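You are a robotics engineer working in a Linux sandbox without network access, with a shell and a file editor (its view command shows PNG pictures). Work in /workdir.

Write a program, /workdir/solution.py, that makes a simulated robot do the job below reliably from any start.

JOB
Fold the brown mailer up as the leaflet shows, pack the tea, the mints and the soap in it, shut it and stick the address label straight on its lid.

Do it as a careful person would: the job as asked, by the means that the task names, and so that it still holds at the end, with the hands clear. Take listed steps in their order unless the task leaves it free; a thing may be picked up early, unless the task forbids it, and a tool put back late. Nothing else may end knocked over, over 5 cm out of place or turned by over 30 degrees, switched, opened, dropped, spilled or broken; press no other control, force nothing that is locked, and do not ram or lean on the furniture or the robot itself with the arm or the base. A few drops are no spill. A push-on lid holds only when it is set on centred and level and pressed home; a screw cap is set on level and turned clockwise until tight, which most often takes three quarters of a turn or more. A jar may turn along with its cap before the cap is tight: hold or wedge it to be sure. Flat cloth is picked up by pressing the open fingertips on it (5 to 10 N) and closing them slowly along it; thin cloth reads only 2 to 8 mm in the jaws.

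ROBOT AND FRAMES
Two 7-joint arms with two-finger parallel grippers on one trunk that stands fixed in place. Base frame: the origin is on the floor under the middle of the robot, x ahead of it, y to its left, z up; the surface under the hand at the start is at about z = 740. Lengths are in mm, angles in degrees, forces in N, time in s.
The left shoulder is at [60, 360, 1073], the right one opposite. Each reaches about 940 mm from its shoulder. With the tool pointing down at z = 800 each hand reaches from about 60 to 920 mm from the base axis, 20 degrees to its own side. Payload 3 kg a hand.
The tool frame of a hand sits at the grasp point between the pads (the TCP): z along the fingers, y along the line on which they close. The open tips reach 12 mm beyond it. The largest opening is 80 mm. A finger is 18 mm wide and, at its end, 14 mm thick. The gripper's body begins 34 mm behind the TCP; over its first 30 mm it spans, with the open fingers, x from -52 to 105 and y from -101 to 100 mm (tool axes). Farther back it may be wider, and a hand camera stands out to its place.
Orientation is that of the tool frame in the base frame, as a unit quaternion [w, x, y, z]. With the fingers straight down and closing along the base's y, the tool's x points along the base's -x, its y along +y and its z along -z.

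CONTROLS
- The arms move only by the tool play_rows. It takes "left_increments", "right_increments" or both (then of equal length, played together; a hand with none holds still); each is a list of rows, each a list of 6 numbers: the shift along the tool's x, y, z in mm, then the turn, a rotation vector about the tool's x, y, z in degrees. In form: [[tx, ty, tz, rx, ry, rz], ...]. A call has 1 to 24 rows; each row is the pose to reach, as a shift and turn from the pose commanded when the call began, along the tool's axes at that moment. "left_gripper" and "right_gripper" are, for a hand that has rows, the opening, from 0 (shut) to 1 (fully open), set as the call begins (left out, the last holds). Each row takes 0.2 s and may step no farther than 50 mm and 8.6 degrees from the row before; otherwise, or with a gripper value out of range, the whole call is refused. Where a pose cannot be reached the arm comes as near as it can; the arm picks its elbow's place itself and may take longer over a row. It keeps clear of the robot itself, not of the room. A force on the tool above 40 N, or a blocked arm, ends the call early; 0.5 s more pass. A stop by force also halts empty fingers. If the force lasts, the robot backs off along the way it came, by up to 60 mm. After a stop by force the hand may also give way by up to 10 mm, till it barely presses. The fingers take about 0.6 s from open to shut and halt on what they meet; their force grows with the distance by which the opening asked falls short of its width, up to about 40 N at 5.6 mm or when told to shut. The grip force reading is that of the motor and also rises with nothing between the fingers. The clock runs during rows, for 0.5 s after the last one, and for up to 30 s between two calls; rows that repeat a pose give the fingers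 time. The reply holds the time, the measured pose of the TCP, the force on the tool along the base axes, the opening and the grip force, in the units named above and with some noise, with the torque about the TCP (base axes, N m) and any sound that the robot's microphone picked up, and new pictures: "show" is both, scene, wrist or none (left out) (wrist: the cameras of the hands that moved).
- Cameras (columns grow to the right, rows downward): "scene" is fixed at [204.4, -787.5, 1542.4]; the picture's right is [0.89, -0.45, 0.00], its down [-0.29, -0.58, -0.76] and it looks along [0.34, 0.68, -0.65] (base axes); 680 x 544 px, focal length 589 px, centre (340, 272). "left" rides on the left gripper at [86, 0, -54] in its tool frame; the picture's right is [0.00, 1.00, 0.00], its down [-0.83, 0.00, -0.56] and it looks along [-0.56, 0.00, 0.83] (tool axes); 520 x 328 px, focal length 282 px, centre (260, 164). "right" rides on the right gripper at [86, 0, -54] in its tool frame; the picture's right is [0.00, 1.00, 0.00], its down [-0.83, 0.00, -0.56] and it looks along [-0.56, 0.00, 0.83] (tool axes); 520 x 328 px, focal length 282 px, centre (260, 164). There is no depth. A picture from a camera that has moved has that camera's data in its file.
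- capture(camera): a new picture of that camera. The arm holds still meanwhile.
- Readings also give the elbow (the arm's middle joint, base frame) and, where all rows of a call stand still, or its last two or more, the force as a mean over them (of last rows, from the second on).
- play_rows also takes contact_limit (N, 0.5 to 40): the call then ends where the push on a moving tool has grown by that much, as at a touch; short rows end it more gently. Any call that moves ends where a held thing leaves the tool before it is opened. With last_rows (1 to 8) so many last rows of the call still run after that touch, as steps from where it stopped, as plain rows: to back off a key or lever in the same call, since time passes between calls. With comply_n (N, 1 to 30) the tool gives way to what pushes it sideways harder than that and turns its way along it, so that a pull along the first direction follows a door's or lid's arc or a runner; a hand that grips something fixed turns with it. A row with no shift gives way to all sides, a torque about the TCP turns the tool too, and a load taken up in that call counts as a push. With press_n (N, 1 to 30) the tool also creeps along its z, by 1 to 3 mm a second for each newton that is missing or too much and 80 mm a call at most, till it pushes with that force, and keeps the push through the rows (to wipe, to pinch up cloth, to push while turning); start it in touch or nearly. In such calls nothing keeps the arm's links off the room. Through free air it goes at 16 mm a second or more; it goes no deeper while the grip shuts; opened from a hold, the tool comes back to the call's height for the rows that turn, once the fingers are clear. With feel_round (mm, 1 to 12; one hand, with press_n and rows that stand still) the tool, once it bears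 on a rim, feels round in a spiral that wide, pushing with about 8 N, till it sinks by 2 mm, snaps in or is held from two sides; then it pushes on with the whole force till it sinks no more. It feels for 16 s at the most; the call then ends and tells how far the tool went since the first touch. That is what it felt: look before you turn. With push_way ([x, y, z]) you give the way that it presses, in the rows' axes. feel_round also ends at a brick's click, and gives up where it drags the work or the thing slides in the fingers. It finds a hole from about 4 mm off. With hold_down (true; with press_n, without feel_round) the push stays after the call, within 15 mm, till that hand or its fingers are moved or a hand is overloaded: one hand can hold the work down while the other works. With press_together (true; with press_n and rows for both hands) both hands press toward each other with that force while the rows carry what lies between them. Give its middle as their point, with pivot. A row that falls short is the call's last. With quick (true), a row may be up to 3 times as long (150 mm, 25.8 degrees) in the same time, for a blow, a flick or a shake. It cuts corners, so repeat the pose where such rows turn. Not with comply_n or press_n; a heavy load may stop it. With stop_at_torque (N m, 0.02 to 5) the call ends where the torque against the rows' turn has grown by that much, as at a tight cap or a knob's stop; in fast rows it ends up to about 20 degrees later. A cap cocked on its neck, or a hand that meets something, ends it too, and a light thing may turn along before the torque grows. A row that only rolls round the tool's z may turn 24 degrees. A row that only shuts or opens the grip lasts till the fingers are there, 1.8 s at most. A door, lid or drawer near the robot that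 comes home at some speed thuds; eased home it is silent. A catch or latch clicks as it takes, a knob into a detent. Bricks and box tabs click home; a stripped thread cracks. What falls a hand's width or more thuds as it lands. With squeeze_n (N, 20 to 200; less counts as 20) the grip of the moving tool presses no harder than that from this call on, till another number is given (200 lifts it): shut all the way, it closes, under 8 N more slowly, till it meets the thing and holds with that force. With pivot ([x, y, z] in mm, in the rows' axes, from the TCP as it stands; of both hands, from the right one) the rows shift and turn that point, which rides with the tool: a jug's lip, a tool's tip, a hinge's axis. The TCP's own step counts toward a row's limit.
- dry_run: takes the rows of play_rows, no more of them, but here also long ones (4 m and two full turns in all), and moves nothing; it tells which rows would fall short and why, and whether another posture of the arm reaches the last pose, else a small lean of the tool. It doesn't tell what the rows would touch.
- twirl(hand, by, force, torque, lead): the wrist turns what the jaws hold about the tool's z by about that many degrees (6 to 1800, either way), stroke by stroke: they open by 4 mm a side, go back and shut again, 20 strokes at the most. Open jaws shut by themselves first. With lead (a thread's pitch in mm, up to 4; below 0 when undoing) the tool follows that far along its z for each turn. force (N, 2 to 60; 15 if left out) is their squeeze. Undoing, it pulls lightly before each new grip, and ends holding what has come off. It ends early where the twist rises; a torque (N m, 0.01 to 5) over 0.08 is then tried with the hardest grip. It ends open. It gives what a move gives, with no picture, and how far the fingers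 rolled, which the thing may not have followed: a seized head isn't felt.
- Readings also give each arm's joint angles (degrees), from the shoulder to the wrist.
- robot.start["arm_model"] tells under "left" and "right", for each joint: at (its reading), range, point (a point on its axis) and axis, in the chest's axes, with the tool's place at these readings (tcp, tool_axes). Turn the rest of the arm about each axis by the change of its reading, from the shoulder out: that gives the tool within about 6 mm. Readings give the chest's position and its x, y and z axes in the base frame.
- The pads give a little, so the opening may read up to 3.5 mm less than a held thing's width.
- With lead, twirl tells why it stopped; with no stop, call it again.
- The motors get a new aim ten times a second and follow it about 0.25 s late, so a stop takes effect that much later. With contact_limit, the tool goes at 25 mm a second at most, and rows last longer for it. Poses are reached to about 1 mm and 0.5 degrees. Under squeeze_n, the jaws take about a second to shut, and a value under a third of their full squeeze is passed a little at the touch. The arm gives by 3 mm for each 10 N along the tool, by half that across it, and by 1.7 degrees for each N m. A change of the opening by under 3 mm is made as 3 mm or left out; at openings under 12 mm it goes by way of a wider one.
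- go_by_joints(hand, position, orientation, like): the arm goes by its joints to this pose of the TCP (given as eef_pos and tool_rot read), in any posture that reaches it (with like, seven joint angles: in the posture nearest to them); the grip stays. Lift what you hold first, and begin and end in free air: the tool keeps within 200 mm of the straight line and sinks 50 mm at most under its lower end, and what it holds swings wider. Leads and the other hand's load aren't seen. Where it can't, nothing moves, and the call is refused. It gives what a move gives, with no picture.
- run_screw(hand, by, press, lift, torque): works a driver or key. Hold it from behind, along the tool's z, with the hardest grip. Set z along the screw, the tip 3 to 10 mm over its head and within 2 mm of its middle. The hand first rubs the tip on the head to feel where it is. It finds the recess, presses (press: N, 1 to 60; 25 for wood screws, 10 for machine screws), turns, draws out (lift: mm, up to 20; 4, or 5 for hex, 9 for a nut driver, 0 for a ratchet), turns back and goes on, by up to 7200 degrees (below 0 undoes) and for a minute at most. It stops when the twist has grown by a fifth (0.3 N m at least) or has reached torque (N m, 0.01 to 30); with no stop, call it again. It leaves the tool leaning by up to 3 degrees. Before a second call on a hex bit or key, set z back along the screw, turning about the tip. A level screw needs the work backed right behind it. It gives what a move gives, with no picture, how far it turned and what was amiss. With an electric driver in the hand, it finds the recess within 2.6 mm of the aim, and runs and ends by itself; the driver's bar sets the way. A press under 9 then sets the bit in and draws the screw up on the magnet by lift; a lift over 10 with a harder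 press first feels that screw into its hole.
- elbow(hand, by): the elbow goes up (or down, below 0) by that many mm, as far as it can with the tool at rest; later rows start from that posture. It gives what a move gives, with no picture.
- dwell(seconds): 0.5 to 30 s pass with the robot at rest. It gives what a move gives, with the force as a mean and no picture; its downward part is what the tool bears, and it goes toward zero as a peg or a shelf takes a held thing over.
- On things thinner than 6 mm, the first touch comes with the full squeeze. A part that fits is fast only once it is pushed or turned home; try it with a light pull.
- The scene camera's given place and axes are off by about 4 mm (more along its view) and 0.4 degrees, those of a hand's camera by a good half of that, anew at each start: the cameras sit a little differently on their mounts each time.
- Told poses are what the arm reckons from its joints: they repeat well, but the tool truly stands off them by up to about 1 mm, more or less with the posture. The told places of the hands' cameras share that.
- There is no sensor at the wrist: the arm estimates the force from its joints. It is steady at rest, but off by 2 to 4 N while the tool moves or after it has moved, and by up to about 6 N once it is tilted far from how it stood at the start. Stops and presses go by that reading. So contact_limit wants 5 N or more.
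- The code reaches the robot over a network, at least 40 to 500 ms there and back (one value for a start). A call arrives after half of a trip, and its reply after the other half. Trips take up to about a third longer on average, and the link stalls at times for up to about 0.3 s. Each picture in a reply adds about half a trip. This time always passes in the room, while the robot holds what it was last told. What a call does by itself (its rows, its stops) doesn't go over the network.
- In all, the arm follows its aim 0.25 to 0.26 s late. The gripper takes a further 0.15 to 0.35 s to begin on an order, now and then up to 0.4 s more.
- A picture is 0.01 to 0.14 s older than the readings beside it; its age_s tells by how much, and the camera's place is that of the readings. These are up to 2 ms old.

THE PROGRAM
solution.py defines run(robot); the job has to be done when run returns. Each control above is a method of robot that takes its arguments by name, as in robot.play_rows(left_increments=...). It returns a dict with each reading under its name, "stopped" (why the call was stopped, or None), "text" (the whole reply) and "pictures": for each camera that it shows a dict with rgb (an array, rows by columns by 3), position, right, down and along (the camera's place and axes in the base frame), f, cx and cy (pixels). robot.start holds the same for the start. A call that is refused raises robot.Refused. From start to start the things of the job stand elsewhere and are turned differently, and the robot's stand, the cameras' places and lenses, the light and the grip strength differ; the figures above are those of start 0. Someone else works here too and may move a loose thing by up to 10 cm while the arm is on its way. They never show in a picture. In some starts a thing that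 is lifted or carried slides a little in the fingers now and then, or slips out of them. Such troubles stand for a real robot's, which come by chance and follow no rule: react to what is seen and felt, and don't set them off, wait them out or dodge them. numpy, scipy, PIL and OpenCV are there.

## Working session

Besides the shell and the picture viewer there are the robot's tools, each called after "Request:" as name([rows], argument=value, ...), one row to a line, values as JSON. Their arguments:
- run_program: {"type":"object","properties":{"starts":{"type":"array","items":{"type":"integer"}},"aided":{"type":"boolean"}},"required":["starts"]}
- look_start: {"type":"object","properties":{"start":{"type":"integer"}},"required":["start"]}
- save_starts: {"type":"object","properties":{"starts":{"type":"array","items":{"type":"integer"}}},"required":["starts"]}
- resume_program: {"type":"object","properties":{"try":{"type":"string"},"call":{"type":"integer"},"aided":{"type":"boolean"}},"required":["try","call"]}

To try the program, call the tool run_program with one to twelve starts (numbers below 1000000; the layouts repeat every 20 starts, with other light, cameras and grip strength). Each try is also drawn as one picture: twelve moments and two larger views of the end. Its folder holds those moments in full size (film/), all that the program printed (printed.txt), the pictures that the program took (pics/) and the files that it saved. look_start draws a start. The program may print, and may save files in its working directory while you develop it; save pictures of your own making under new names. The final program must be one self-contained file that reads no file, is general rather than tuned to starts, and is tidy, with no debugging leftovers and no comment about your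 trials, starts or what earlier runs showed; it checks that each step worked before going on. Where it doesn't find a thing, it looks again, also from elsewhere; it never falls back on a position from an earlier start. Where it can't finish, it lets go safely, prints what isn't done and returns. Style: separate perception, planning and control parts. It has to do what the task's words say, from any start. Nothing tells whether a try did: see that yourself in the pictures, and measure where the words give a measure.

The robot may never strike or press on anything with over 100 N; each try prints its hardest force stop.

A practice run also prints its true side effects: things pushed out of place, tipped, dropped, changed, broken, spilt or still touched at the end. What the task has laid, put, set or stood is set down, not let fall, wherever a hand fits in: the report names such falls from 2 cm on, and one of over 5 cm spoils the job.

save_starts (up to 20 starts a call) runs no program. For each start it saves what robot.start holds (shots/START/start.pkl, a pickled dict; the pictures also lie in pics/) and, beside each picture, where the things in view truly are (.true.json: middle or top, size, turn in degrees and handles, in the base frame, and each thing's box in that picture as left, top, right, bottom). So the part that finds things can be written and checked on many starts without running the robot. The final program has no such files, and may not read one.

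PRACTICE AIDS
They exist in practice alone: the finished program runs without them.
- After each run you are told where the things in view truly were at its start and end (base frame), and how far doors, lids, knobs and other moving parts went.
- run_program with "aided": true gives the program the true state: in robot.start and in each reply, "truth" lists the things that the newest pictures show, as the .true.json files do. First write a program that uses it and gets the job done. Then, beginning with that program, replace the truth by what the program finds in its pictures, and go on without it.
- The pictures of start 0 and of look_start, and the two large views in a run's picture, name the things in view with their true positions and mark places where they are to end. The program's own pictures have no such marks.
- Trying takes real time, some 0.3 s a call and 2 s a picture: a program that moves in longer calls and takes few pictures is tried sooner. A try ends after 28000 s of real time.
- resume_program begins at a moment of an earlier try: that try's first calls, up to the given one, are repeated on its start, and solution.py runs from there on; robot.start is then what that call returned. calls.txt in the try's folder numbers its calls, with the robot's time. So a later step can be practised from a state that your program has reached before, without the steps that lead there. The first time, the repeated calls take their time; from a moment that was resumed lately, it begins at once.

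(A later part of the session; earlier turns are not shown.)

```bash
cd /workdir && cat src/80_job.py
```

```text
# ======================================================================================
# The job
# ======================================================================================

TRIES = 8


def fold_ear(bench):
    """Bends one ear up for good."""
    mailer = bench.mailer
    flat = [ear for ear in EARS if not mailer.stands(ear)]
    ear, holder, worker = bench.prepare((ear_acts(*flat), mailer), *[(ear_acts(ear), mailer) for ear in flat],
                                        (swing_acts(mailer), C_SHAPE), merit=GOOD if len(flat) < len(EARS) else BEARABLE)
    bench.expect(ear)
    holder.touch(BASE_HOLD)
    holder.press(25)
    worker.arrive()
    for _ in range(5):
        if bench.mailer.angle(ear) > 14:
            worker.follow(from_above(EAR_RELEASE[-1], 40), 80)
            break
        worker.follow([raised(EAR_START, 20), raised(EAR_START, 4)], 80, step=30)
        worker.follow([raised(EAR_START, -2)], step=1.5)
        lift = worker.give[2] - 2.3
        beyond = -2
        worker.follow([at_ear(0, 6, lift=lift), at_ear(0, beyond, lift=lift)], step=1.5)
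        while worker.give[0] < 2.3 and beyond > -8:
            beyond += worker.give[0] - 3.5
            worker.follow([at_ear(0, beyond, lift=lift)], step=1.5)
        worker.follow(ear_lift(beyond, lift + 0.5))
        worker.follow(EAR_RELEASE)
        if best_angle(bench.mailer, bench.views(worker.name), ear) > 14:
            break
    else:
        raise Setback('the ear keeps slipping off the pad')
    worker.follow(EAR_OVER + [raised(EAR_OVER[-1], 100)])
    holder.rise(170)
    bench.mailer = bench.mailer.like(angles={ear: 90})
    bench.look()


def raise_walls(bench):
    """Swings the back and front wall up, so that the mailer lies on its back, and locks the first side."""
    mailer = bench.mailer
    held, free = swing_held(mailer.wall_angles), swing_free(mailer.wall_angles)
    side, holder, swinger, roofer, worker = bench.prepare(
        (swing_acts(mailer), C_SHAPE), *[(side_acts(mailer, side), C_SHAPE) for side in SIDES],
        merit=GOOD if max(mailer.wall_angles) < 20 else BEARABLE)
    holder.touch(BACK_HOLD, 56)
    holder.press(22)
    bench.mailer = bench.mailer.like(lies_on='back')
    bench.expect('back', 'front', shapes=[bench.mailer, bench.mailer.like(angles=SPRUNG_BACK)])
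    swinger.arrive()
    swinger.follow(from_above(held[0], 40), 50, step=20)
    swinger.grip(0)
    if swinger.opening > 6:
        raise Setback('the ear is not in the jaws')
    swinger.follow(held)
    bench.mailer = bench.mailer.like(angles={'back': 80, 'front': 16})
    holder.follow(BACK_LEAVE, step=15)
    bench.park(holder.name)
    swinger.follow(free)
    bench.mailer = bench.mailer.like(angles={'back': 85, 'front': 83})
    square_by_ear(bench, swinger)
    roofer.arrive()
    square_by_ear(bench, swinger)
    roofer.touch(roof_hold(read_walls(bench)[0]), ROOF_OPENING, looking=False)
    swinger.grip(24)
    roofer.press(24)
    swinger.follow(swing_leave(swinger.aim), step=30)
    worker.arrive()
    square_by_roof(bench, roofer, side)
    lock_side(bench, side, roofer, worker)


def read_walls(bench, *hinges):
    """Measures the back and front wall while a hand holds them up."""
    fit = fit_edges(bench.mailer, bench.views(), 'card', ['back', 'front', *hinges], leeway=3)
    if fit.share < 0.6 or min(fit.thing.wall_angles) < 60:
        raise Setback('the walls do not stand')
    bench.mailer = fit.thing
    return fit.thing.wall_angles


def square_by_ear(bench, swinger):
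    """Brings the walls that hang on the pinched ear about square."""
    back, front = read_walls(bench)
    shift = ear_pinch(SQUARE, SQUARE, 0)[:3, 3] - ear_pinch(back, max(front, 78), 0)[:3, 3]
    if np.linalg.norm(shift) > 2:
        swinger.feel([pose(shift) @ swinger.aim], 2, 18)
        bench.mailer = bench.mailer.like(angles=dict.fromkeys(('back', 'front'), SQUARE))


def square_by_roof(bench, roofer, side):
    """A side wall jams on the table if the base leans back, and its lining on the ears if the base leans forward."""
    for _ in range(4):
        short = SQUARE - read_walls(bench, ('wall', side))[0]
        if abs(short) < 0.8:
            return
        roofer.press(24, [pose((0, 2 * HALF_DEPTH * math.radians(short), 0)) @ roofer.aim] * 4)
        bench.mailer = bench.mailer.like(angles=dict.fromkeys(('back', 'front'), SQUARE))


def lock_side(bench, side, holder, worker):
    """Folds a side wall round the ears, rolls its lining in and squeezes it till its tabs click."""
    if any(bench.mailer.side_shape(side)):
        bench.mailer = read_mailer([bench.mailer], bench.views(), bench.room, list(side_locked(side))) or bench.mailer
    fold = side_fold(*bench.mailer.side_shape(side))
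    bench.expect(*side_locked(side), shapes=[shape.like(angles=side_sprung(side)) for shape in (bench.mailer, *bench.shapes[-1:])])
    worker.follow(from_above(fold[0], 30), SIDE_OPENING)
    worker.follow(fold, step=20)
    for opening, hand_pose in SIDE_SQUEEZE:
        worker.follow([hand_pose], step=3, turn=3)
        worker.grip(opening)
    if any(click_tabs(bench, worker) for _ in range(4)):
        bench.settle(bench.mailer.like(angles={**side_locked(side), 'back': 90, 'front': 90}))
    if not bench.mailer.locked(-side) and any(bench.mailer.side_shape(-side)):
        bench.expect(*side_locked(-side))
    worker.follow(SIDE_LEAVE[:1], 24, step=4, turn=4)
    worker.follow(SIDE_LEAVE[1:], step=20)
    holder.rise(90)
    bench.look()


def click_tabs(bench, worker):
    """Twisted one way, the jaws lift the lining's tabs over the base till it lies flat; the other way, they push them home."""
    clicks = bench.arms.clicks
    worker.follow([over_side(18, 6)], 19, step=3, turn=3)
    worker.grip(0)
    for twist in range(3, TWISTS[0] - 1, -3):
        worker.follow([twisted(twist)] * 2, step=3, turn=2)
        if worker.opening < flat_width(twist) + 1:
            break
    for twist in range(twist + 4, TWISTS[1] + 1, 3):
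        worker.follow([twisted(twist)], step=3, turn=2)
        if bench.arms.clicks > clicks:
            return True
    return False


def lock_second_side(bench):
    mailer = bench.mailer
    loose = [side for side in SIDES if not mailer.locked(side)]
    side, holder, worker = bench.prepare((side_acts(mailer, *loose), mailer), *[(wing_acts(side), mailer) for side in SIDES])
    holder.touch(RIDGE_HOLD)
    holder.press(22)
    worker.arrive()
    lock_side(bench, side, holder, worker)


def fold_wing(bench):
    """Tips the box so that a finger gets under a wing of the lid, and bends the wing up for good."""
    mailer = bench.mailer
    flat = [side for side in SIDES if not mailer.stands(('wing', side))]
    side, holder, worker = bench.prepare((wing_acts(*flat), mailer), *[(wing_acts(side), mailer) for side in flat],
                                         (upright_acts(), mailer))
    bench.expect(('wing', side))
    holder.touch(RIDGE_HOLD)
    holder.press(22)
    worker.arrive()
    if bench.mailer.angle(('wing', side)) < 14:
        holder.press(20, RIDGE_TILT)
        worker.follow(from_above(WING_START, 20), 80)
        worker.follow(WING_LIFT, step=8)
        worker.follow(WING_RELEASE, step=20)
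        holder.press(24, RIDGE_TILT[::-1])
    worker.follow([raised(WING_START, 20), WING_START], 80)
    worker.follow(WING_OVER, step=12)
    worker.rise(130)
    holder.rise(90)
    bench.mailer = bench.mailer.like(angles={('wing', side): 90})
    bench.look()


def set_upright(bench):
    mailer = bench.mailer
    _, hand = bench.prepare((upright_acts(), mailer))
    hand.frame = bench.mailer.frame
    hand.pinch(WALL_PINCH, 36)
    if not 4 < hand.opening < 15:
        raise Setback('the side wall is not in the jaws')
    bench.expect(shapes=[bench.mailer])
    bench.mailer = bench.mailer.like(place_of(hand.frame @ pose((0, UPRIGHT_SHIFT, 0))), lies_on='base')
    hand.follow(UPRIGHTING, step=30, carrying=True)
    hand.follow([raised(UPRIGHTING[-1], -8)], step=2)
    hand.grip(36)
    hand.follow([backed(hand.aim, 70)], step=30)
    bench.look()


def closing_stages(bench):
    shut = bench.mailer.like(angles={'lid': 90, 'tuck': 90})
    picks = [bench.load.plan] if bench.load else label_picks(bench.room)
    return (shut_acts(), bench.mailer), (label_acts(picks), shut)


def pack_item(bench):
    """Lays one item in the box. Sliding would shift them, so the empty box is first put where it can also be shut."""
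    room = bench.room
    packing = [(release_acts(name, hands_in_reach(name, room)), bench.mailer) for name in room.items]
    if len(packing) == len(ITEM_SIZES):
        shutting, labelling = closing_stages(bench)
        bench.prepare(shutting, *packing, labelling, needed=2 + len(packing))
    name, hand = bench.prepare(*packing, merit=BEARABLE)
    for _ in ITEM_SIZES:
        plan = plan_grasp(name, hand.name, bench.mailer, room)
        if plan:
            break
        bench.set_aside(name)
    else:
        raise Setback(f'the {name} is out of reach')
    bench.pick(name, plan).follow([raised(item_grasp(name), ITEM_HOVER)], step=25, carrying=True)
    way = item_way_in(name)
    hand.arrive()
    hand.follow(way[1:2], step=25, carrying=True)
    bench.confirm(OTHER[hand.name])
    bench.put(hand, way[2:])
    hand.follow(way[1::-1], step=20)
    if lies_inside(name, bench.mailer, bench.views(hand.name)):
        bench.astray.remove(name)
        del room.items[name]
    bench.look()


def shut_lid(bench):
    """Bends the tuck and the lid forward, leads the tuck in behind the front wall and presses the lid home."""
    _, backstop, worker = bench.prepare(*closing_stages(bench), merit=BEARABLE)
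    backstop.arrive()
    backstop.follow(BACKSTOP_WAY[:2], 80, step=30)
    bench.confirm(worker.name)
    bench.expect('lid', 'tuck')
    backstop.follow([BACKSTOP], step=4)
    worker.arrive()
    if bench.mailer.angle('tuck') < 25:
        worker.follow(from_above(TUCK_BEND[0], 40), 40, step=15)
        worker.grip(0)
        worker.follow(TUCK_BEND)
        worker.grip(40)
        worker.follow([backed(TUCK_BEND[-1], 45)])
    worker.follow([backed(TUCK_IN[0], 70), backed(TUCK_IN[0], 25)], STRADDLE)
    worker.follow(TUCK_IN + LID_DOWN, step=5, turn=3)
    worker.follow([raised(LID_DOWN[-1], 70)], step=10)
    bench.mailer = bench.mailer.like(angles={'lid': 90, 'tuck': 90})
    backstop.follow(BACKSTOP_WAY[1::-1], step=30)
    bench.look()


def take_label(bench):
    """Peels the label off its feeder by its free end."""
    pick, *_ = bench.prepare(closing_stages(bench)[1], merit=BEARABLE + 2)
    room, lean = bench.room, pick.act.subject
    hand = Hand(bench, pick.posts[0], room.feeder.frame)
    hand.arrive()
    hand.follow(label_pick(lean)[1:2], 30, step=25)
    seen = refound(room.feeder, bench.views(), 'white', room)
    if seen and distance_between(seen.place, room.feeder.place) > 8:
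        raise Setback('the label has moved')
    hand.frame = (seen or room.feeder).frame
    hand.follow(label_pick(lean)[2:], step=8)
    hand.grip(0)
    hand.follow(label_peel(lean), step=6)
    bench.load, bench.label_taken = Load('label', hand, 70, label_pick(lean)[-1:] + label_peel(lean), pick), True
    bench.park()
    if label_shows(room.feeder, bench.views()):
        bench.load, bench.label_taken = None, False
        raise Setback('the label has stayed on its feeder')


def lay_label(bench):
    """Lays the label on the lid, far end first; the other hand holds it there while the jaws let go."""
    if not bench.load:
        raise Setback('the label is lost')
    _, layer, presser = bench.prepare(closing_stages(bench)[1], merit=BEARABLE)
    layer.arrive()
    layer.follow([raised(LABEL_LAYING[1], 15)], step=25)
    bench.confirm(presser.name)
    layer.follow(LABEL_LAYING[1:], step=4)
    bench.load, bench.label_laid = None, True
    presser.touch(label_press(20), 25, looking=False)
    presser.press(10)
    layer.grip(12)
    layer.follow(LABEL_LEAVE[:1], step=3)
    layer.follow(LABEL_LEAVE[1:])
    bench.park(layer.name)
    presser.rise(140)
    bench.look()


def press_label(bench):
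    """Presses the label on from end to end."""
    _, hand = bench.prepare((pressing_acts(), bench.mailer), merit=BEARABLE)
    hand.touch(label_press(0), 25)
    for y in (0, 18, 36, -18, -36):
        hand.follow([raised(label_press(y), 8), raised(label_press(y), 4)], step=8)
        hand.press(10, [hand.aim] * 10, hold=False)
        hand.rise(6)
    hand.follow([raised(hand.aim, 30), LABEL_PRESS_WAY[0]])
    views = bench.views(hand.name) + bench.look()
    if not label_shows(new_label(LID_TOP).like(place_of(bench.mailer.frame @ LABEL_PLACE)), views):
        raise Setback('the label does not show on the lid')
    bench.label_stuck = True


def steps_left(bench):
    """What is not yet done, in order, as (words, step)."""
    mailer, items = bench.mailer, bench.room.items
    ears = sum(not mailer.stands(ear) for ear in EARS)
    sides = sum(not mailer.locked(side) for side in SIDES)
    wings = sum(not mailer.stands(('wing', side)) for side in SIDES)
    steps = [('find the things', Bench.survey, mailer.place is None),
             ('put back what is held', Bench.put_back, bench.holds_item()),
             (f'fold {ears} of the ears', fold_ear, ears),
             ('raise the walls', raise_walls, sides == 2),
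             ('lock the second side wall', lock_second_side, sides),
             (f'fold {wings} of the wings', fold_wing, wings),
             ('set the box upright', set_upright, not mailer.boxed),
             ('pack the ' + ', '.join(items or ITEM_SIZES), pack_item, items or mailer.place is None),
             ('shut the lid', shut_lid, not mailer.shut),
             ('take the label', take_label, not bench.label_taken),
             ('lay the label on the lid', lay_label, not bench.label_laid),
             ('press the label on', press_label, not bench.label_stuck)]
    return [(words, step) for words, step, due in steps if due]


def do_job(bench):
    tries = Counter()
    while steps_left(bench):
        words, step = steps_left(bench)[0]
        tries[words] += 1
        if tries[words] > TRIES:
            break
        try:
            step(bench)
        except Setback as setback:
            print(f'{words}: {setback}')
            bench.stand_back()
            with contextlib.suppress(Setback):
                if bench.mailer.place is not None:
                    bench.look()
    with contextlib.suppress(Setback):
        if bench.load:
            bench.put_back()
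    bench.stand_back()
    for words, _ in steps_left(bench):
        print('not done:', words)


def run(robot):
    do_job(Bench(robot))
```

```bash
cd /workdir && cat src/75_bench.py src/70_control.py
```

```text
# What a hand carries, how far that reaches from it, and the way and the plan by which it was taken up.
Load = namedtuple('Load', 'what hand reach way plan')


class Hand:
    """A hand at a planned leg. It is given poses as the leg was, and takes them where the thing now is."""

    def __init__(self, bench, post, frame=None):
        self.bench, self.arms, self.post, self.name, self.frame = bench, bench.arms, post, post.hand, frame

    @property
    def before(self):
        return (self.bench.mailer.frame if self.frame is None else self.frame) @ self.post.before

    @property
    def aim(self):
        return np.linalg.inv(self.before) @ self.arms.aims[self.name] @ np.linalg.inv(self.post.after)

    @property
    def give(self):
        return self.arms.give(self.name) @ self.before[:3, :3]

    @property
    def opening(self):
        return self.arms.opening(self.name)

    @contextlib.contextmanager
    def noting_failure(self):
        try:
            yield
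        except Setback:
            self.bench.room.shunned.append((self.name, self.post.joints))
            raise

    def arrive(self):
        with self.noting_failure():
            self.bench.travel(self.name, self.post.joints)

    def follow(self, poses, opening=None, **options):
        with self.noting_failure():
            self.arms.follow(self.name, list(self.before @ np.array(poses) @ self.post.after), opening, **options)

    def feel(self, poses, step, force):
        """Follows the poses, but only till the hand meets this force."""
        with contextlib.suppress(Setback):
            self.arms.follow(self.name, list(self.before @ np.array(poses) @ self.post.after), step=step, contact_limit=force)

    def grip(self, opening, **options):
        self.follow([self.aim] * 4, opening, **options)

    def touch(self, contact, opening=80, looking=True):
        """Comes down on a spot of the mailer, after a last look at whether it is still there."""
        self.arrive()
        self.follow([raised(contact, 25)], opening, step=30)
        if looking:
            self.bench.confirm(OTHER[self.name])
        self.follow([raised(contact, 6)], step=10)
        self.follow([raised(contact, -1)], step=1.5)

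    def pinch(self, grasp, opening, **options):
        """Goes over an edge of the mailer along the fingers, after a last look at whether it is still there, and grips it."""
        self.arrive()
        self.follow([backed(grasp, 45)], opening, step=30)
        self.bench.confirm(OTHER[self.name])
        self.follow([grasp], step=5, contact_limit=12)
        self.grip(0, **options)

    def press(self, force, poses=None, hold=True):
        """Presses down with this force, on the spot or along the poses; with hold, till the hand is moved."""
        self.follow(poses or [self.aim] * 6, step=6, turn=2, press_n=force, hold_down=hold)

    def rise(self, height):
        with contextlib.suppress(Setback):
            self.follow([raised(self.aim, height)])


class Bench:
    """What is known of the table, and the means to look at it, get about over it and arrange it."""

    # Where the right hand looks round from; the left one mirrors it.
    LOOKOUTS = [pose((480, -200, 1030), facing(-110)), pose((340, -280, 1150), facing(170)), pose((640, -230, 1100), facing(-10)),
                pose((500, -340, 1080), facing(90))]

    def __init__(self, robot):
        self.arms, self.eyes = Arms(robot), Eyes(robot)
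        self.room = Room(CELLS[..., 0] >= 0, CELLS[..., 0] < 0)
        self.mailer, self.unsure, self.shapes = MAILER, [], []
        # astray names the items that may have moved since they were last seen.
        self.load, self.astray = None, set()
        self.label_taken = self.label_laid = self.label_stuck = False

    def free_hands(self):
        return [hand for hand in HANDS if not (self.load and self.load.hand.name == hand)]

    # ---- Getting about.

    def travel(self, hand, joints):
        if abs(self.arms.joints(hand) - joints).max() < 8 and np.allclose(self.arms.pose(hand), tool_pose(hand, joints), atol=10):
            return
        hanging = 0 if hand in self.free_hands() else self.load.reach
        points = np.zeros((0, 3)) if self.mailer.place is None else moved(self.mailer.frame, self.mailer.outline_points(30))
        for stops in ([joints], [PARKED, joints]):
            ways = [way_between(hand, start, goal, self.arms.joints(OTHER[hand]), self.room, points, hanging)
                    for start, goal in itertools.pairwise([self.arms.joints(hand), *stops])]
            if all(ways):
                for posture in itertools.chain(*ways):
                    self.arms.swing_to(hand, posture)
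                return
        raise Setback(f'no clear way for the {hand} arm')

    def park(self, hand=None):
        """Takes one arm, or both, to where it is out of the way and its camera sees the table."""
        if hand is None:
            first = self.arms.last_moved
            with contextlib.suppress(Setback):
                self.park(first)
            self.park(OTHER[first])
            self.park(first)
        else:
            self.travel(hand, PARKED)

    def stand_back(self):
        hands = self.arms.last_moved, OTHER[self.arms.last_moved]
        self.holds_item()
        for hand in hands:
            with contextlib.suppress(Setback):
                self.arms.withdraw(hand, hand in self.free_hands())
        with contextlib.suppress(Setback):
            self.park()

    # ---- Looking.

    def views(self, *hands):
        return [self.eyes.view(hand).confine(self.room) for hand in hands or HANDS]

    def views_all_round(self):
        views = []
        self.park()
        for hand in HANDS:
            for lookout in self.LOOKOUTS:
                postures = postures_at(lookout[None], 10)[1]
                self.travel(hand, postures[abs(postures - PARKED)[:, :6].max(1).argmin()])
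                views += self.views(hand)
            self.park(hand)
            views += self.views(hand)
        return views

    def survey(self):
        """Reads the room, finds the things and corrects the cameras' mounts by the flat mailer's edges."""
        views = self.views_all_round()
        self.room = read_room(views)
        views = [view.confine(self.room) for view in views]
        fit = search(MAILER, views, 'card', self.room)
        fit = fit and fit_edges(fit.thing, views, 'card', calibrate=True)
        if not trusted(fit):
            raise Setback('the mailer is not to be seen')
        self.mailer = fit.thing
        self.room.items = {name: refound(new_item(name), views, name, self.room) for name in ITEM_SIZES}
        self.room.feeder = refound(new_feeder(), views, 'white', self.room)
        if not all([self.room.feeder, *self.room.items.values()]):
            self.room.items, self.mailer = {}, MAILER
            raise Setback('not all of the things are to be seen')

    def expect(self, *hinges, shapes=()):
        """Names the hinges that the next look has to measure, and other shapes that the mailer may have by then."""
        self.unsure += [hinge for hinge in hinges if hinge not in self.unsure]
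        self.shapes += shapes

    def settle(self, mailer):
        self.mailer, self.unsure, self.shapes = mailer, [], []

    def look(self):
        self.park()
        for look in (self.views, self.views_all_round):
            views = look()
            mailer = read_mailer([self.mailer, *self.shapes], views, self.room, self.unsure)
            if mailer:
                break
        else:
            raise Setback('the mailer is not to be made out')
        square = [flap for flap in FLAPS if mailer.stands(flap)] + ['lid', 'tuck'] * mailer.shut
        self.settle(mailer.like(angles=dict.fromkeys(square, 90)))
        self.follow_things(views)
        return views

    def follow_things(self, views):
        room = self.room
        if not self.label_taken:
            room.feeder = refound(room.feeder, views, 'white', room) or room.feeder
        for name in room.items.keys() - self.astray:
            room.items[name] = refound(room.items[name], views, name, room) or room.items[name]
        if not self.holds_item():
            for name in sorted(self.astray):
                self.seek(name)
                self.astray.remove(name)

    def seek(self, name):
        """Finds an item that has been moved or has fallen, and tips it flat again if it stands on an edge."""
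        room = self.room
        for look in (self.views, self.views_all_round) * 3:
            views = look()
            if self.mailer.boxed and lies_inside(name, self.mailer, views):
                del room.items[name]
                return
            fit = read_item(name, views, room)
            plan = fit and plan_close_look(fit.thing, room)
            if plan:
                self.travel(*plan.posts[0][:2])
                fit = read_item(name, views + self.views(plan.posts[0].hand), room)
                self.park()
            if trusted(fit):
                room.items[name], height = new_item(name).like(fit.thing.place), fit.thing.parts[name].high
                if height == ITEM_SIZES[name][2]:
                    return
                plan = plan_toppling(fit.thing, height, room)
                if plan:
                    hand = Hand(self, plan.posts[0], fit.thing.frame)
                    hand.arrive()
                    hand.follow(toppling(height), 0, step=10)
                    self.park()
        raise Setback(f'the {name} is not to be found')

    def confirm(self, hand):
        """Makes sure that the mailer is still where it was seen: with this hand's camera, if need be with both."""
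        views = []
        for camera in (hand, OTHER[hand]):
            views += self.views(camera)
            fit = fit_edges(self.mailer, views, 'card')
            if trusted(fit) and distance_between(fit.thing.place, self.mailer.place) < 8:
                return
        if trusted(fit) or (fit.edges > 30 and fit.share < 0.6):
            raise Setback('the mailer has moved')

    # ---- Arranging.

    def prepare(self, *stages, needed=1, merit=GOOD):
        """Makes so many of the stages (acts, shape) possible as are needed, if need be by sliding the mailer to a
        place that also suits the later ones. Gives what the first act works on, and its hands.
        """
        goal, slides = None, 0
        for _ in range(14):
            plan, *later = [best_plan(*stage, self.mailer.frame, self.room) for stage in stages[:needed]]
            good = all(each and each.merit > merit for each in (plan, *later))
            if goal is None and not good:
                goal = Floor(self.mailer, self.room).best_for(stages, needed, self.room)
            slide = None
            if goal is not None and slides < (2 if good else 8) and distance_between(goal, self.mailer.place) > (20 if plan else 4):
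                slide = plan_slide(self.mailer, goal, self.room, self.free_hands())
            if not (slide or plan):
                break
            if not self.load and self.make_room(slide or plan):
                continue
            if not slide:
                return plan.act.subject, *[Hand(self, post) for post in plan.posts]
            self.slide(slide)
            slides += 1
        raise Setback('no place found at which the arms can do the next step')

    def slide(self, plan):
        (path, opening), hand = plan.act.subject, Hand(self, plan.posts[0], self.mailer.frame)
        if opening is None:
            hand.touch(path[0])
            hand.press(10 if self.mailer.shut else 22, path, hold=False)
        else:
            hand.pinch(path[0], opening, squeeze_n=20)
            hand.follow(path, step=12, turn=3, carrying=True)
            hand.grip(opening, squeeze_n=200)
        self.mailer = self.mailer.like(place_of(self.mailer.frame @ path[-1] @ np.linalg.inv(path[0])))
        hand.follow([backed(path[-1], 110)], step=25)
        self.look()

    def make_room(self, plan):
        """Moves an item that is in the way of the plan, if there is one."""
        points, radii = points_passed(plan, self.mailer.frame)
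        name = next((name for name, gap in self.room.items_near(points, radii).items() if gap < 12), None)
        if name:
            self.set_aside(name, points[points[:, 2] < TABLE + 60])
        return name

    def set_aside(self, wanted, taken=np.zeros((0, 3))):
        """Moves an item to a free place clear of the points taken; if no hand gets at it, a neighbour first."""
        room = self.room
        gaps = {name: math.dist(item.place[:2], room.items[wanted].place[:2]) for name, item in room.items.items()}
        for turns, name in itertools.product((ACROSS, BY_ENDS), sorted(gaps, key=gaps.get)):
            found = gaps[name] < 110 and plan_aside(name, turns, taken, self.mailer, room)
            if found:
                break
        else:
            raise Setback(f'the {wanted} cannot be moved to a free place')
        plan, way = found
        hand = self.pick(name, plan)
        self.put(hand, way[1:])
        hand.rise(ITEM_HOVER)
        goal = place_of(hand.before @ way[-1] @ np.linalg.inv(hand.post.before @ way[0]))
        seen = refound(new_item(name).like(goal), self.views(hand.name), name, room)
        if seen:
            room.items[name] = seen
            self.astray.remove(name)
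        self.look()

    # ---- Carrying.

    def pick(self, name, plan):
        """Grips an item on the table, after a last look at whether it is still there. Gives the hand."""
        item, grasp = self.room.items[name], item_grasp(name)
        hand, (width, opening) = Hand(self, plan.posts[0], item.frame), item_span(name, plan.act.subject)
        self.park(OTHER[hand.name])
        hand.arrive()
        hand.follow([raised(grasp, 40)], opening, step=25)
        self.astray.add(name)
        seen = refound(item, self.views(hand.name), name, self.room)
        if not seen or distance_between(seen.place, item.place) > 8:
            raise Setback(f'the {name} has moved')
        hand.frame = seen.frame
        hand.follow([raised(grasp, 25), grasp], step=5, contact_limit=8)
        hand.grip(0, squeeze_n=20)
        if abs(hand.opening - width) > 5:
            raise Setback(f'the {name} is not in the jaws')
        self.load = Load(name, hand, 45, [grasp, raised(grasp, 15)], plan)
        return hand

    def holds_item(self):
        """Tells whether an item is held, and forgets one that has slipped out."""
        if self.load and self.load.what in ITEM_SIZES:
            if self.load.hand.opening > ITEM_SIZES[self.load.what][1] - 8:
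                return True
            self.load = None
        return False

    def put(self, hand, way):
        """Sets the load down at the end of the way, or where it touches just before, and lets go."""
        hand.follow(way[:-1], step=25, carrying=True)
        hand.feel(way[-1:], 2, 6)
        self.load = None
        hand.grip(hand.opening + 9, squeeze_n=200)

    def put_back(self):
        hand = self.load.hand
        hand.arrive()
        self.put(hand, self.load.way[::-1])
        self.stand_back()
        self.look()
# ======================================================================================
# Control
# ======================================================================================

class Setback(Exception):
    """A step did not go as planned."""


class Arms:
    """The two arms. aims holds the poses that they were last told."""

    def __init__(self, robot):
        self.robot, self.reply = robot, robot.start
        self.aims = {hand: self.pose(hand) for hand in HANDS}
        self.clicks, self.last_moved = 0, HANDS[0]

    def pose(self, hand):
        w, x, y, z = self.reply[hand + '_tool_rot']
        return pose(self.reply[hand + '_eef_pos'], Rotation.from_quat((x, y, z, w)).as_matrix())

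    def joints(self, hand):
        return vec(*self.reply[hand + '_joint angles'])

    def opening(self, hand):
        return self.reply[hand + '_grip_width']

    def give(self, hand):
        """How far the hand is pushed off its aim."""
        return self.pose(hand)[:3, 3] - self.aims[hand][:3, 3]

    def play(self, hand, rows, opening, options):
        """One call of rows; tells why it ended early, if it did."""
        shifts = np.linalg.inv(self.aims[hand]) @ np.array(rows)
        arguments = {hand + '_increments': [[*map(float, shift[:3, 3]), *map(float, turn_of(shift[:3, :3]))] for shift in shifts]}
        if opening is not None:
            arguments[hand + '_gripper'] = min(float(opening) / 80, 1)
        if 'press_n' in options:
            arguments['push_way'] = [float(-value) for value in self.aims[hand][2, :3]]
        try:
            self.reply, self.last_moved = self.robot.play_rows(**arguments, **options), hand
        except self.robot.Refused as refusal:
            return str(refusal)
        lines = self.reply['text'].splitlines()
        self.clicks += sum(line.count('click') for line in lines if line.startswith('heard'))
        trouble = self.reply['stopped'] or next((line for line in lines if 'out of reach' in line), None)
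        self.aims[hand] = self.pose(hand) if trouble else rows[-1]
        if self.reply['stopped'] and OTHER[hand] in self.reply['stopped']:
            self.aims[OTHER[hand]] = self.pose(OTHER[hand])
        return trouble

    def follow(self, hand, poses, opening=None, step=45, turn=8, carrying=False, **options):
        """Takes the hand through the poses, in rows of at most this step and turn."""
        rows = spaced(self.aims[hand], poses, step, turn)
        for _ in range(len(rows) // 24 + 4):
            batch = rows[:24]
            trouble = self.play(hand, batch, opening, options)
            if trouble and (carrying or 'held thing' not in trouble):
                raise Setback(trouble)
            if trouble:
                reached = np.argmin([np.linalg.norm((row - self.aims[hand]) * (150, 150, 150, 1)) for row in batch])
                rows = spaced(self.aims[hand], rows[reached:], step, turn)
            else:
                rows = rows[24:]
            if not rows:
                return
        raise Setback('the hand keeps stopping')

    def withdraw(self, hand, letting_go):
        """Backs out along the fingers and rises."""
        if self.pose(hand)[2, 3] < TABLE + 230:
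            if letting_go:
                self.follow(hand, [self.aims[hand]] * 3, self.opening(hand) + 12, squeeze_n=200)
            out = backed(self.aims[hand], 60)
            for goal in (out, raised(out, max(TABLE + 230 - out[2, 3], 0))):
                with contextlib.suppress(Setback):
                    self.follow(hand, [goal], step=20)

    def swing_to(self, hand, goal, splits=3):
        """Goes by the joints to a posture."""
        for joints in strokes_between(self.joints(hand), goal):
            target = tool_pose(hand, joints)
            x, y, z, w = map(float, Rotation.from_matrix(target[:3, :3]).as_quat())
            try:
                self.reply = self.robot.go_by_joints(hand=hand, position=target[:3, 3].tolist(), orientation=[w, x, y, z],
                                                     like=joints.tolist())
            except self.robot.Refused as refusal:
                if not splits:
                    raise Setback(str(refusal)) from None
                self.swing_to(hand, (self.joints(hand) + joints) / 2, splits - 1)
                self.swing_to(hand, joints, splits - 1)
            self.aims[hand] = self.pose(hand)
            if self.reply['stopped']:
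                raise Setback(self.reply['stopped'])
```

```bash
cd /workdir && cat sec; cat tmp/q.sh; cat dv; ./sec 082_start42 'second' 170 | head -70
```

```text
#!/bin/bash
# sec RUN STEP [width]: the log sections of a step
for d in /workdir/runs/$1*/; do echo "--- $(basename $d)"; awk -v s="$2" '/^==/{on=($2 ~ s)} on' $d/log.txt | grep -v "refound\|picked\|off like\|REFUSED\|as was asked" | sed -E 's/ +/ /g; s/play_rows //; s/the force on the tool passed its limit at//; s/\(the readings.*//; s/; the commanded.*//; s/ real=[0-9]+//' | cut -c1-${3:-150}; done
q () 
{ 
    awk -v a=$2 -v b=$3 '$1>=a && $1<=b' runs/$1/moves.txt | sed -E 's/play //; s/rows=/n/; s/, /,/g; s/ g=[-0-9.]*//' | cut -c1-230;
    echo
}
#!/usr/bin/env python
# dv [RUN CALL] [stop=STEP] [x=FILE]: builds solution.py with the dev tail
import sys,glob,pickle,zlib,base64,os
os.chdir('/workdir'); a=[x for x in sys.argv[1:] if '=' not in x]; o=dict(x.split('=') for x in sys.argv[1:] if '=' in x)
tail=open('dev/tail.py').read()
if a:
    f=open(glob.glob(f'runs/{a[0]}*')[0]+'/states.pkl','rb')
    while (d:=pickle.load(f))['n']!=int(a[1]): pass
    tail=tail.replace('STATE=None','STATE=%r'%base64.b64encode(zlib.compress(pickle.dumps(d))).decode())
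if 'stop' in o: tail=tail.replace('STOP=None','STOP=%r'%o['stop'])
open('solution.py','w').write('\n\n'.join([open(f).read() for f in sorted(glob.glob('src/*.py'))]+[tail]+([open(o['x']).read()] if 'x' in o else [])))
--- 082_start42
== lock_second_side #270 t=624
 #287 look [ 319.8 198.4 -109.4] back err [-1.2 -0.1 0. ] yaw -0.4 
 slide #287 left merit 25 [ 319.8 198.4 -109.4] -> [ 360. 240. -100.]
 #300 look [ 360.8 243. -101.1] back err [-0.8 0.1 0. ] yaw -0.1 riw=100/88.8
 plan -1 rl [ 360.8 243. -101.1] merit 11
 #314 stopped in row 2 (left hand): the held thing left the tool
 #319 stopped in row 3 (right hand):  40 N 
PRINT lock the second side wall: stopped in row 3 (right hand):  40 N 
 #321 heard: click, click
 #330 look [ 360.5 249.2 -103.5] back err [-0.7 -0.2 0. ] yaw -0.5 riw=100/88.8 low=103/89.7 lwt=88/80.3 liw=75/99.0
== lock_second_side #330 t=759
 slide #330 right merit 25 [ 360.5 249.2 -103.5] -> [360. 120. -70.]
 #341 look [361.1 122.2 -71. ] back err [-0.8 1.2 0. ] yaw -1.0 low=103/89.7 lwt=88/80.3 liw=75/99.0
 plan -1 rl [361.1 122.2 -71. ] merit 20
 #353 look [361.6 119.5 -70.3] back err [-0.5 -0.8 0. ] yaw -0.3 rwt=80/90.6 riw=100/88.8 low=89/? lwt=87/80.3 liw=75/99.0
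 #400 look [361.9 122.7 -71.9] back err [-0.7 0.9 0. ] yaw -0.9 low=92/89.6 lwt=87/92.8 liw=75/86.6
== lock_second_side #400 t=896
 plan -1 rl [361.9 122.7 -71.9] merit 20
 #412 look [361.7 120.8 -71.4] back err [-1. -0.7 0. ] yaw -0.4 rwt=80/90.5 riw=100/88.9 low=90/? lwt=87/92.8 liw=75/86.6
 #459 look [362.2 123.5 -72.9] back err [-1.1 0.6 0. ] yaw -0.9 low=92/89.6 lwt=87/92.8 liw=75/86.5
== lock_second_side #459 t=1002
 plan -1 rl [362.2 123.5 -72.9] merit 20
 #471 look [362.5 121.5 -72.3] back err [-0.9 -0.8 0. ] yaw -0.3 rwt=80/90.5 riw=100/88.9 low=89/? lwt=87/92.8 liw=75/86.5
 #518 look [362.4 124.8 -73.8] back err [-0.5 0.9 0. ] yaw -0.8 low=92/89.6 lwt=87/92.6 liw=75/86.7
== lock_second_side #518 t=1108
 plan -1 rl [362.4 124.8 -73.8] merit 20
 #529 look [362.8 123.2 -73.4] back err [-0.3 -0.2 0. ] yaw -0.4 rwt=80/90.4 riw=100/89.0 low=90/? lwt=87/92.6 liw=75/86.7
 #575 look [361.7 126.3 -75. ] back err [-0.9 0.2 0. ] yaw -1.0 low=92/89.6 lwt=87/92.8 liw=75/86.6
PRINT not done: lock the second side wall
PRINT not done: fold 2 of the wings
PRINT not done: set the box upright
PRINT not done: pack the tea, mints, soap
PRINT not done: shut the lid
PRINT not done: take the label
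PRINT not done: lay the label on the lid
PRINT not done: press the label on
END #575 t=1210
 brown mailer [422.0, 142.0, 803.0] -74.0 90 [742.0, 864.0]
 inside -74.0
 lid [543.0, 175.0, 742.0] 0.1
 address label [428.0, -394.0, 815.0] -99.0 0 [814.0, 816.0]
 tea [480.0, 599.0, 750.0] 134.0 0 [740.0, 761.0]
 mints [333.0, 601.0, 749.0] -14.0 0 [740.0, 758.0]
 soap [632.0, 597.0, 750.0] -114.0 0 [740.0, 761.0]
```

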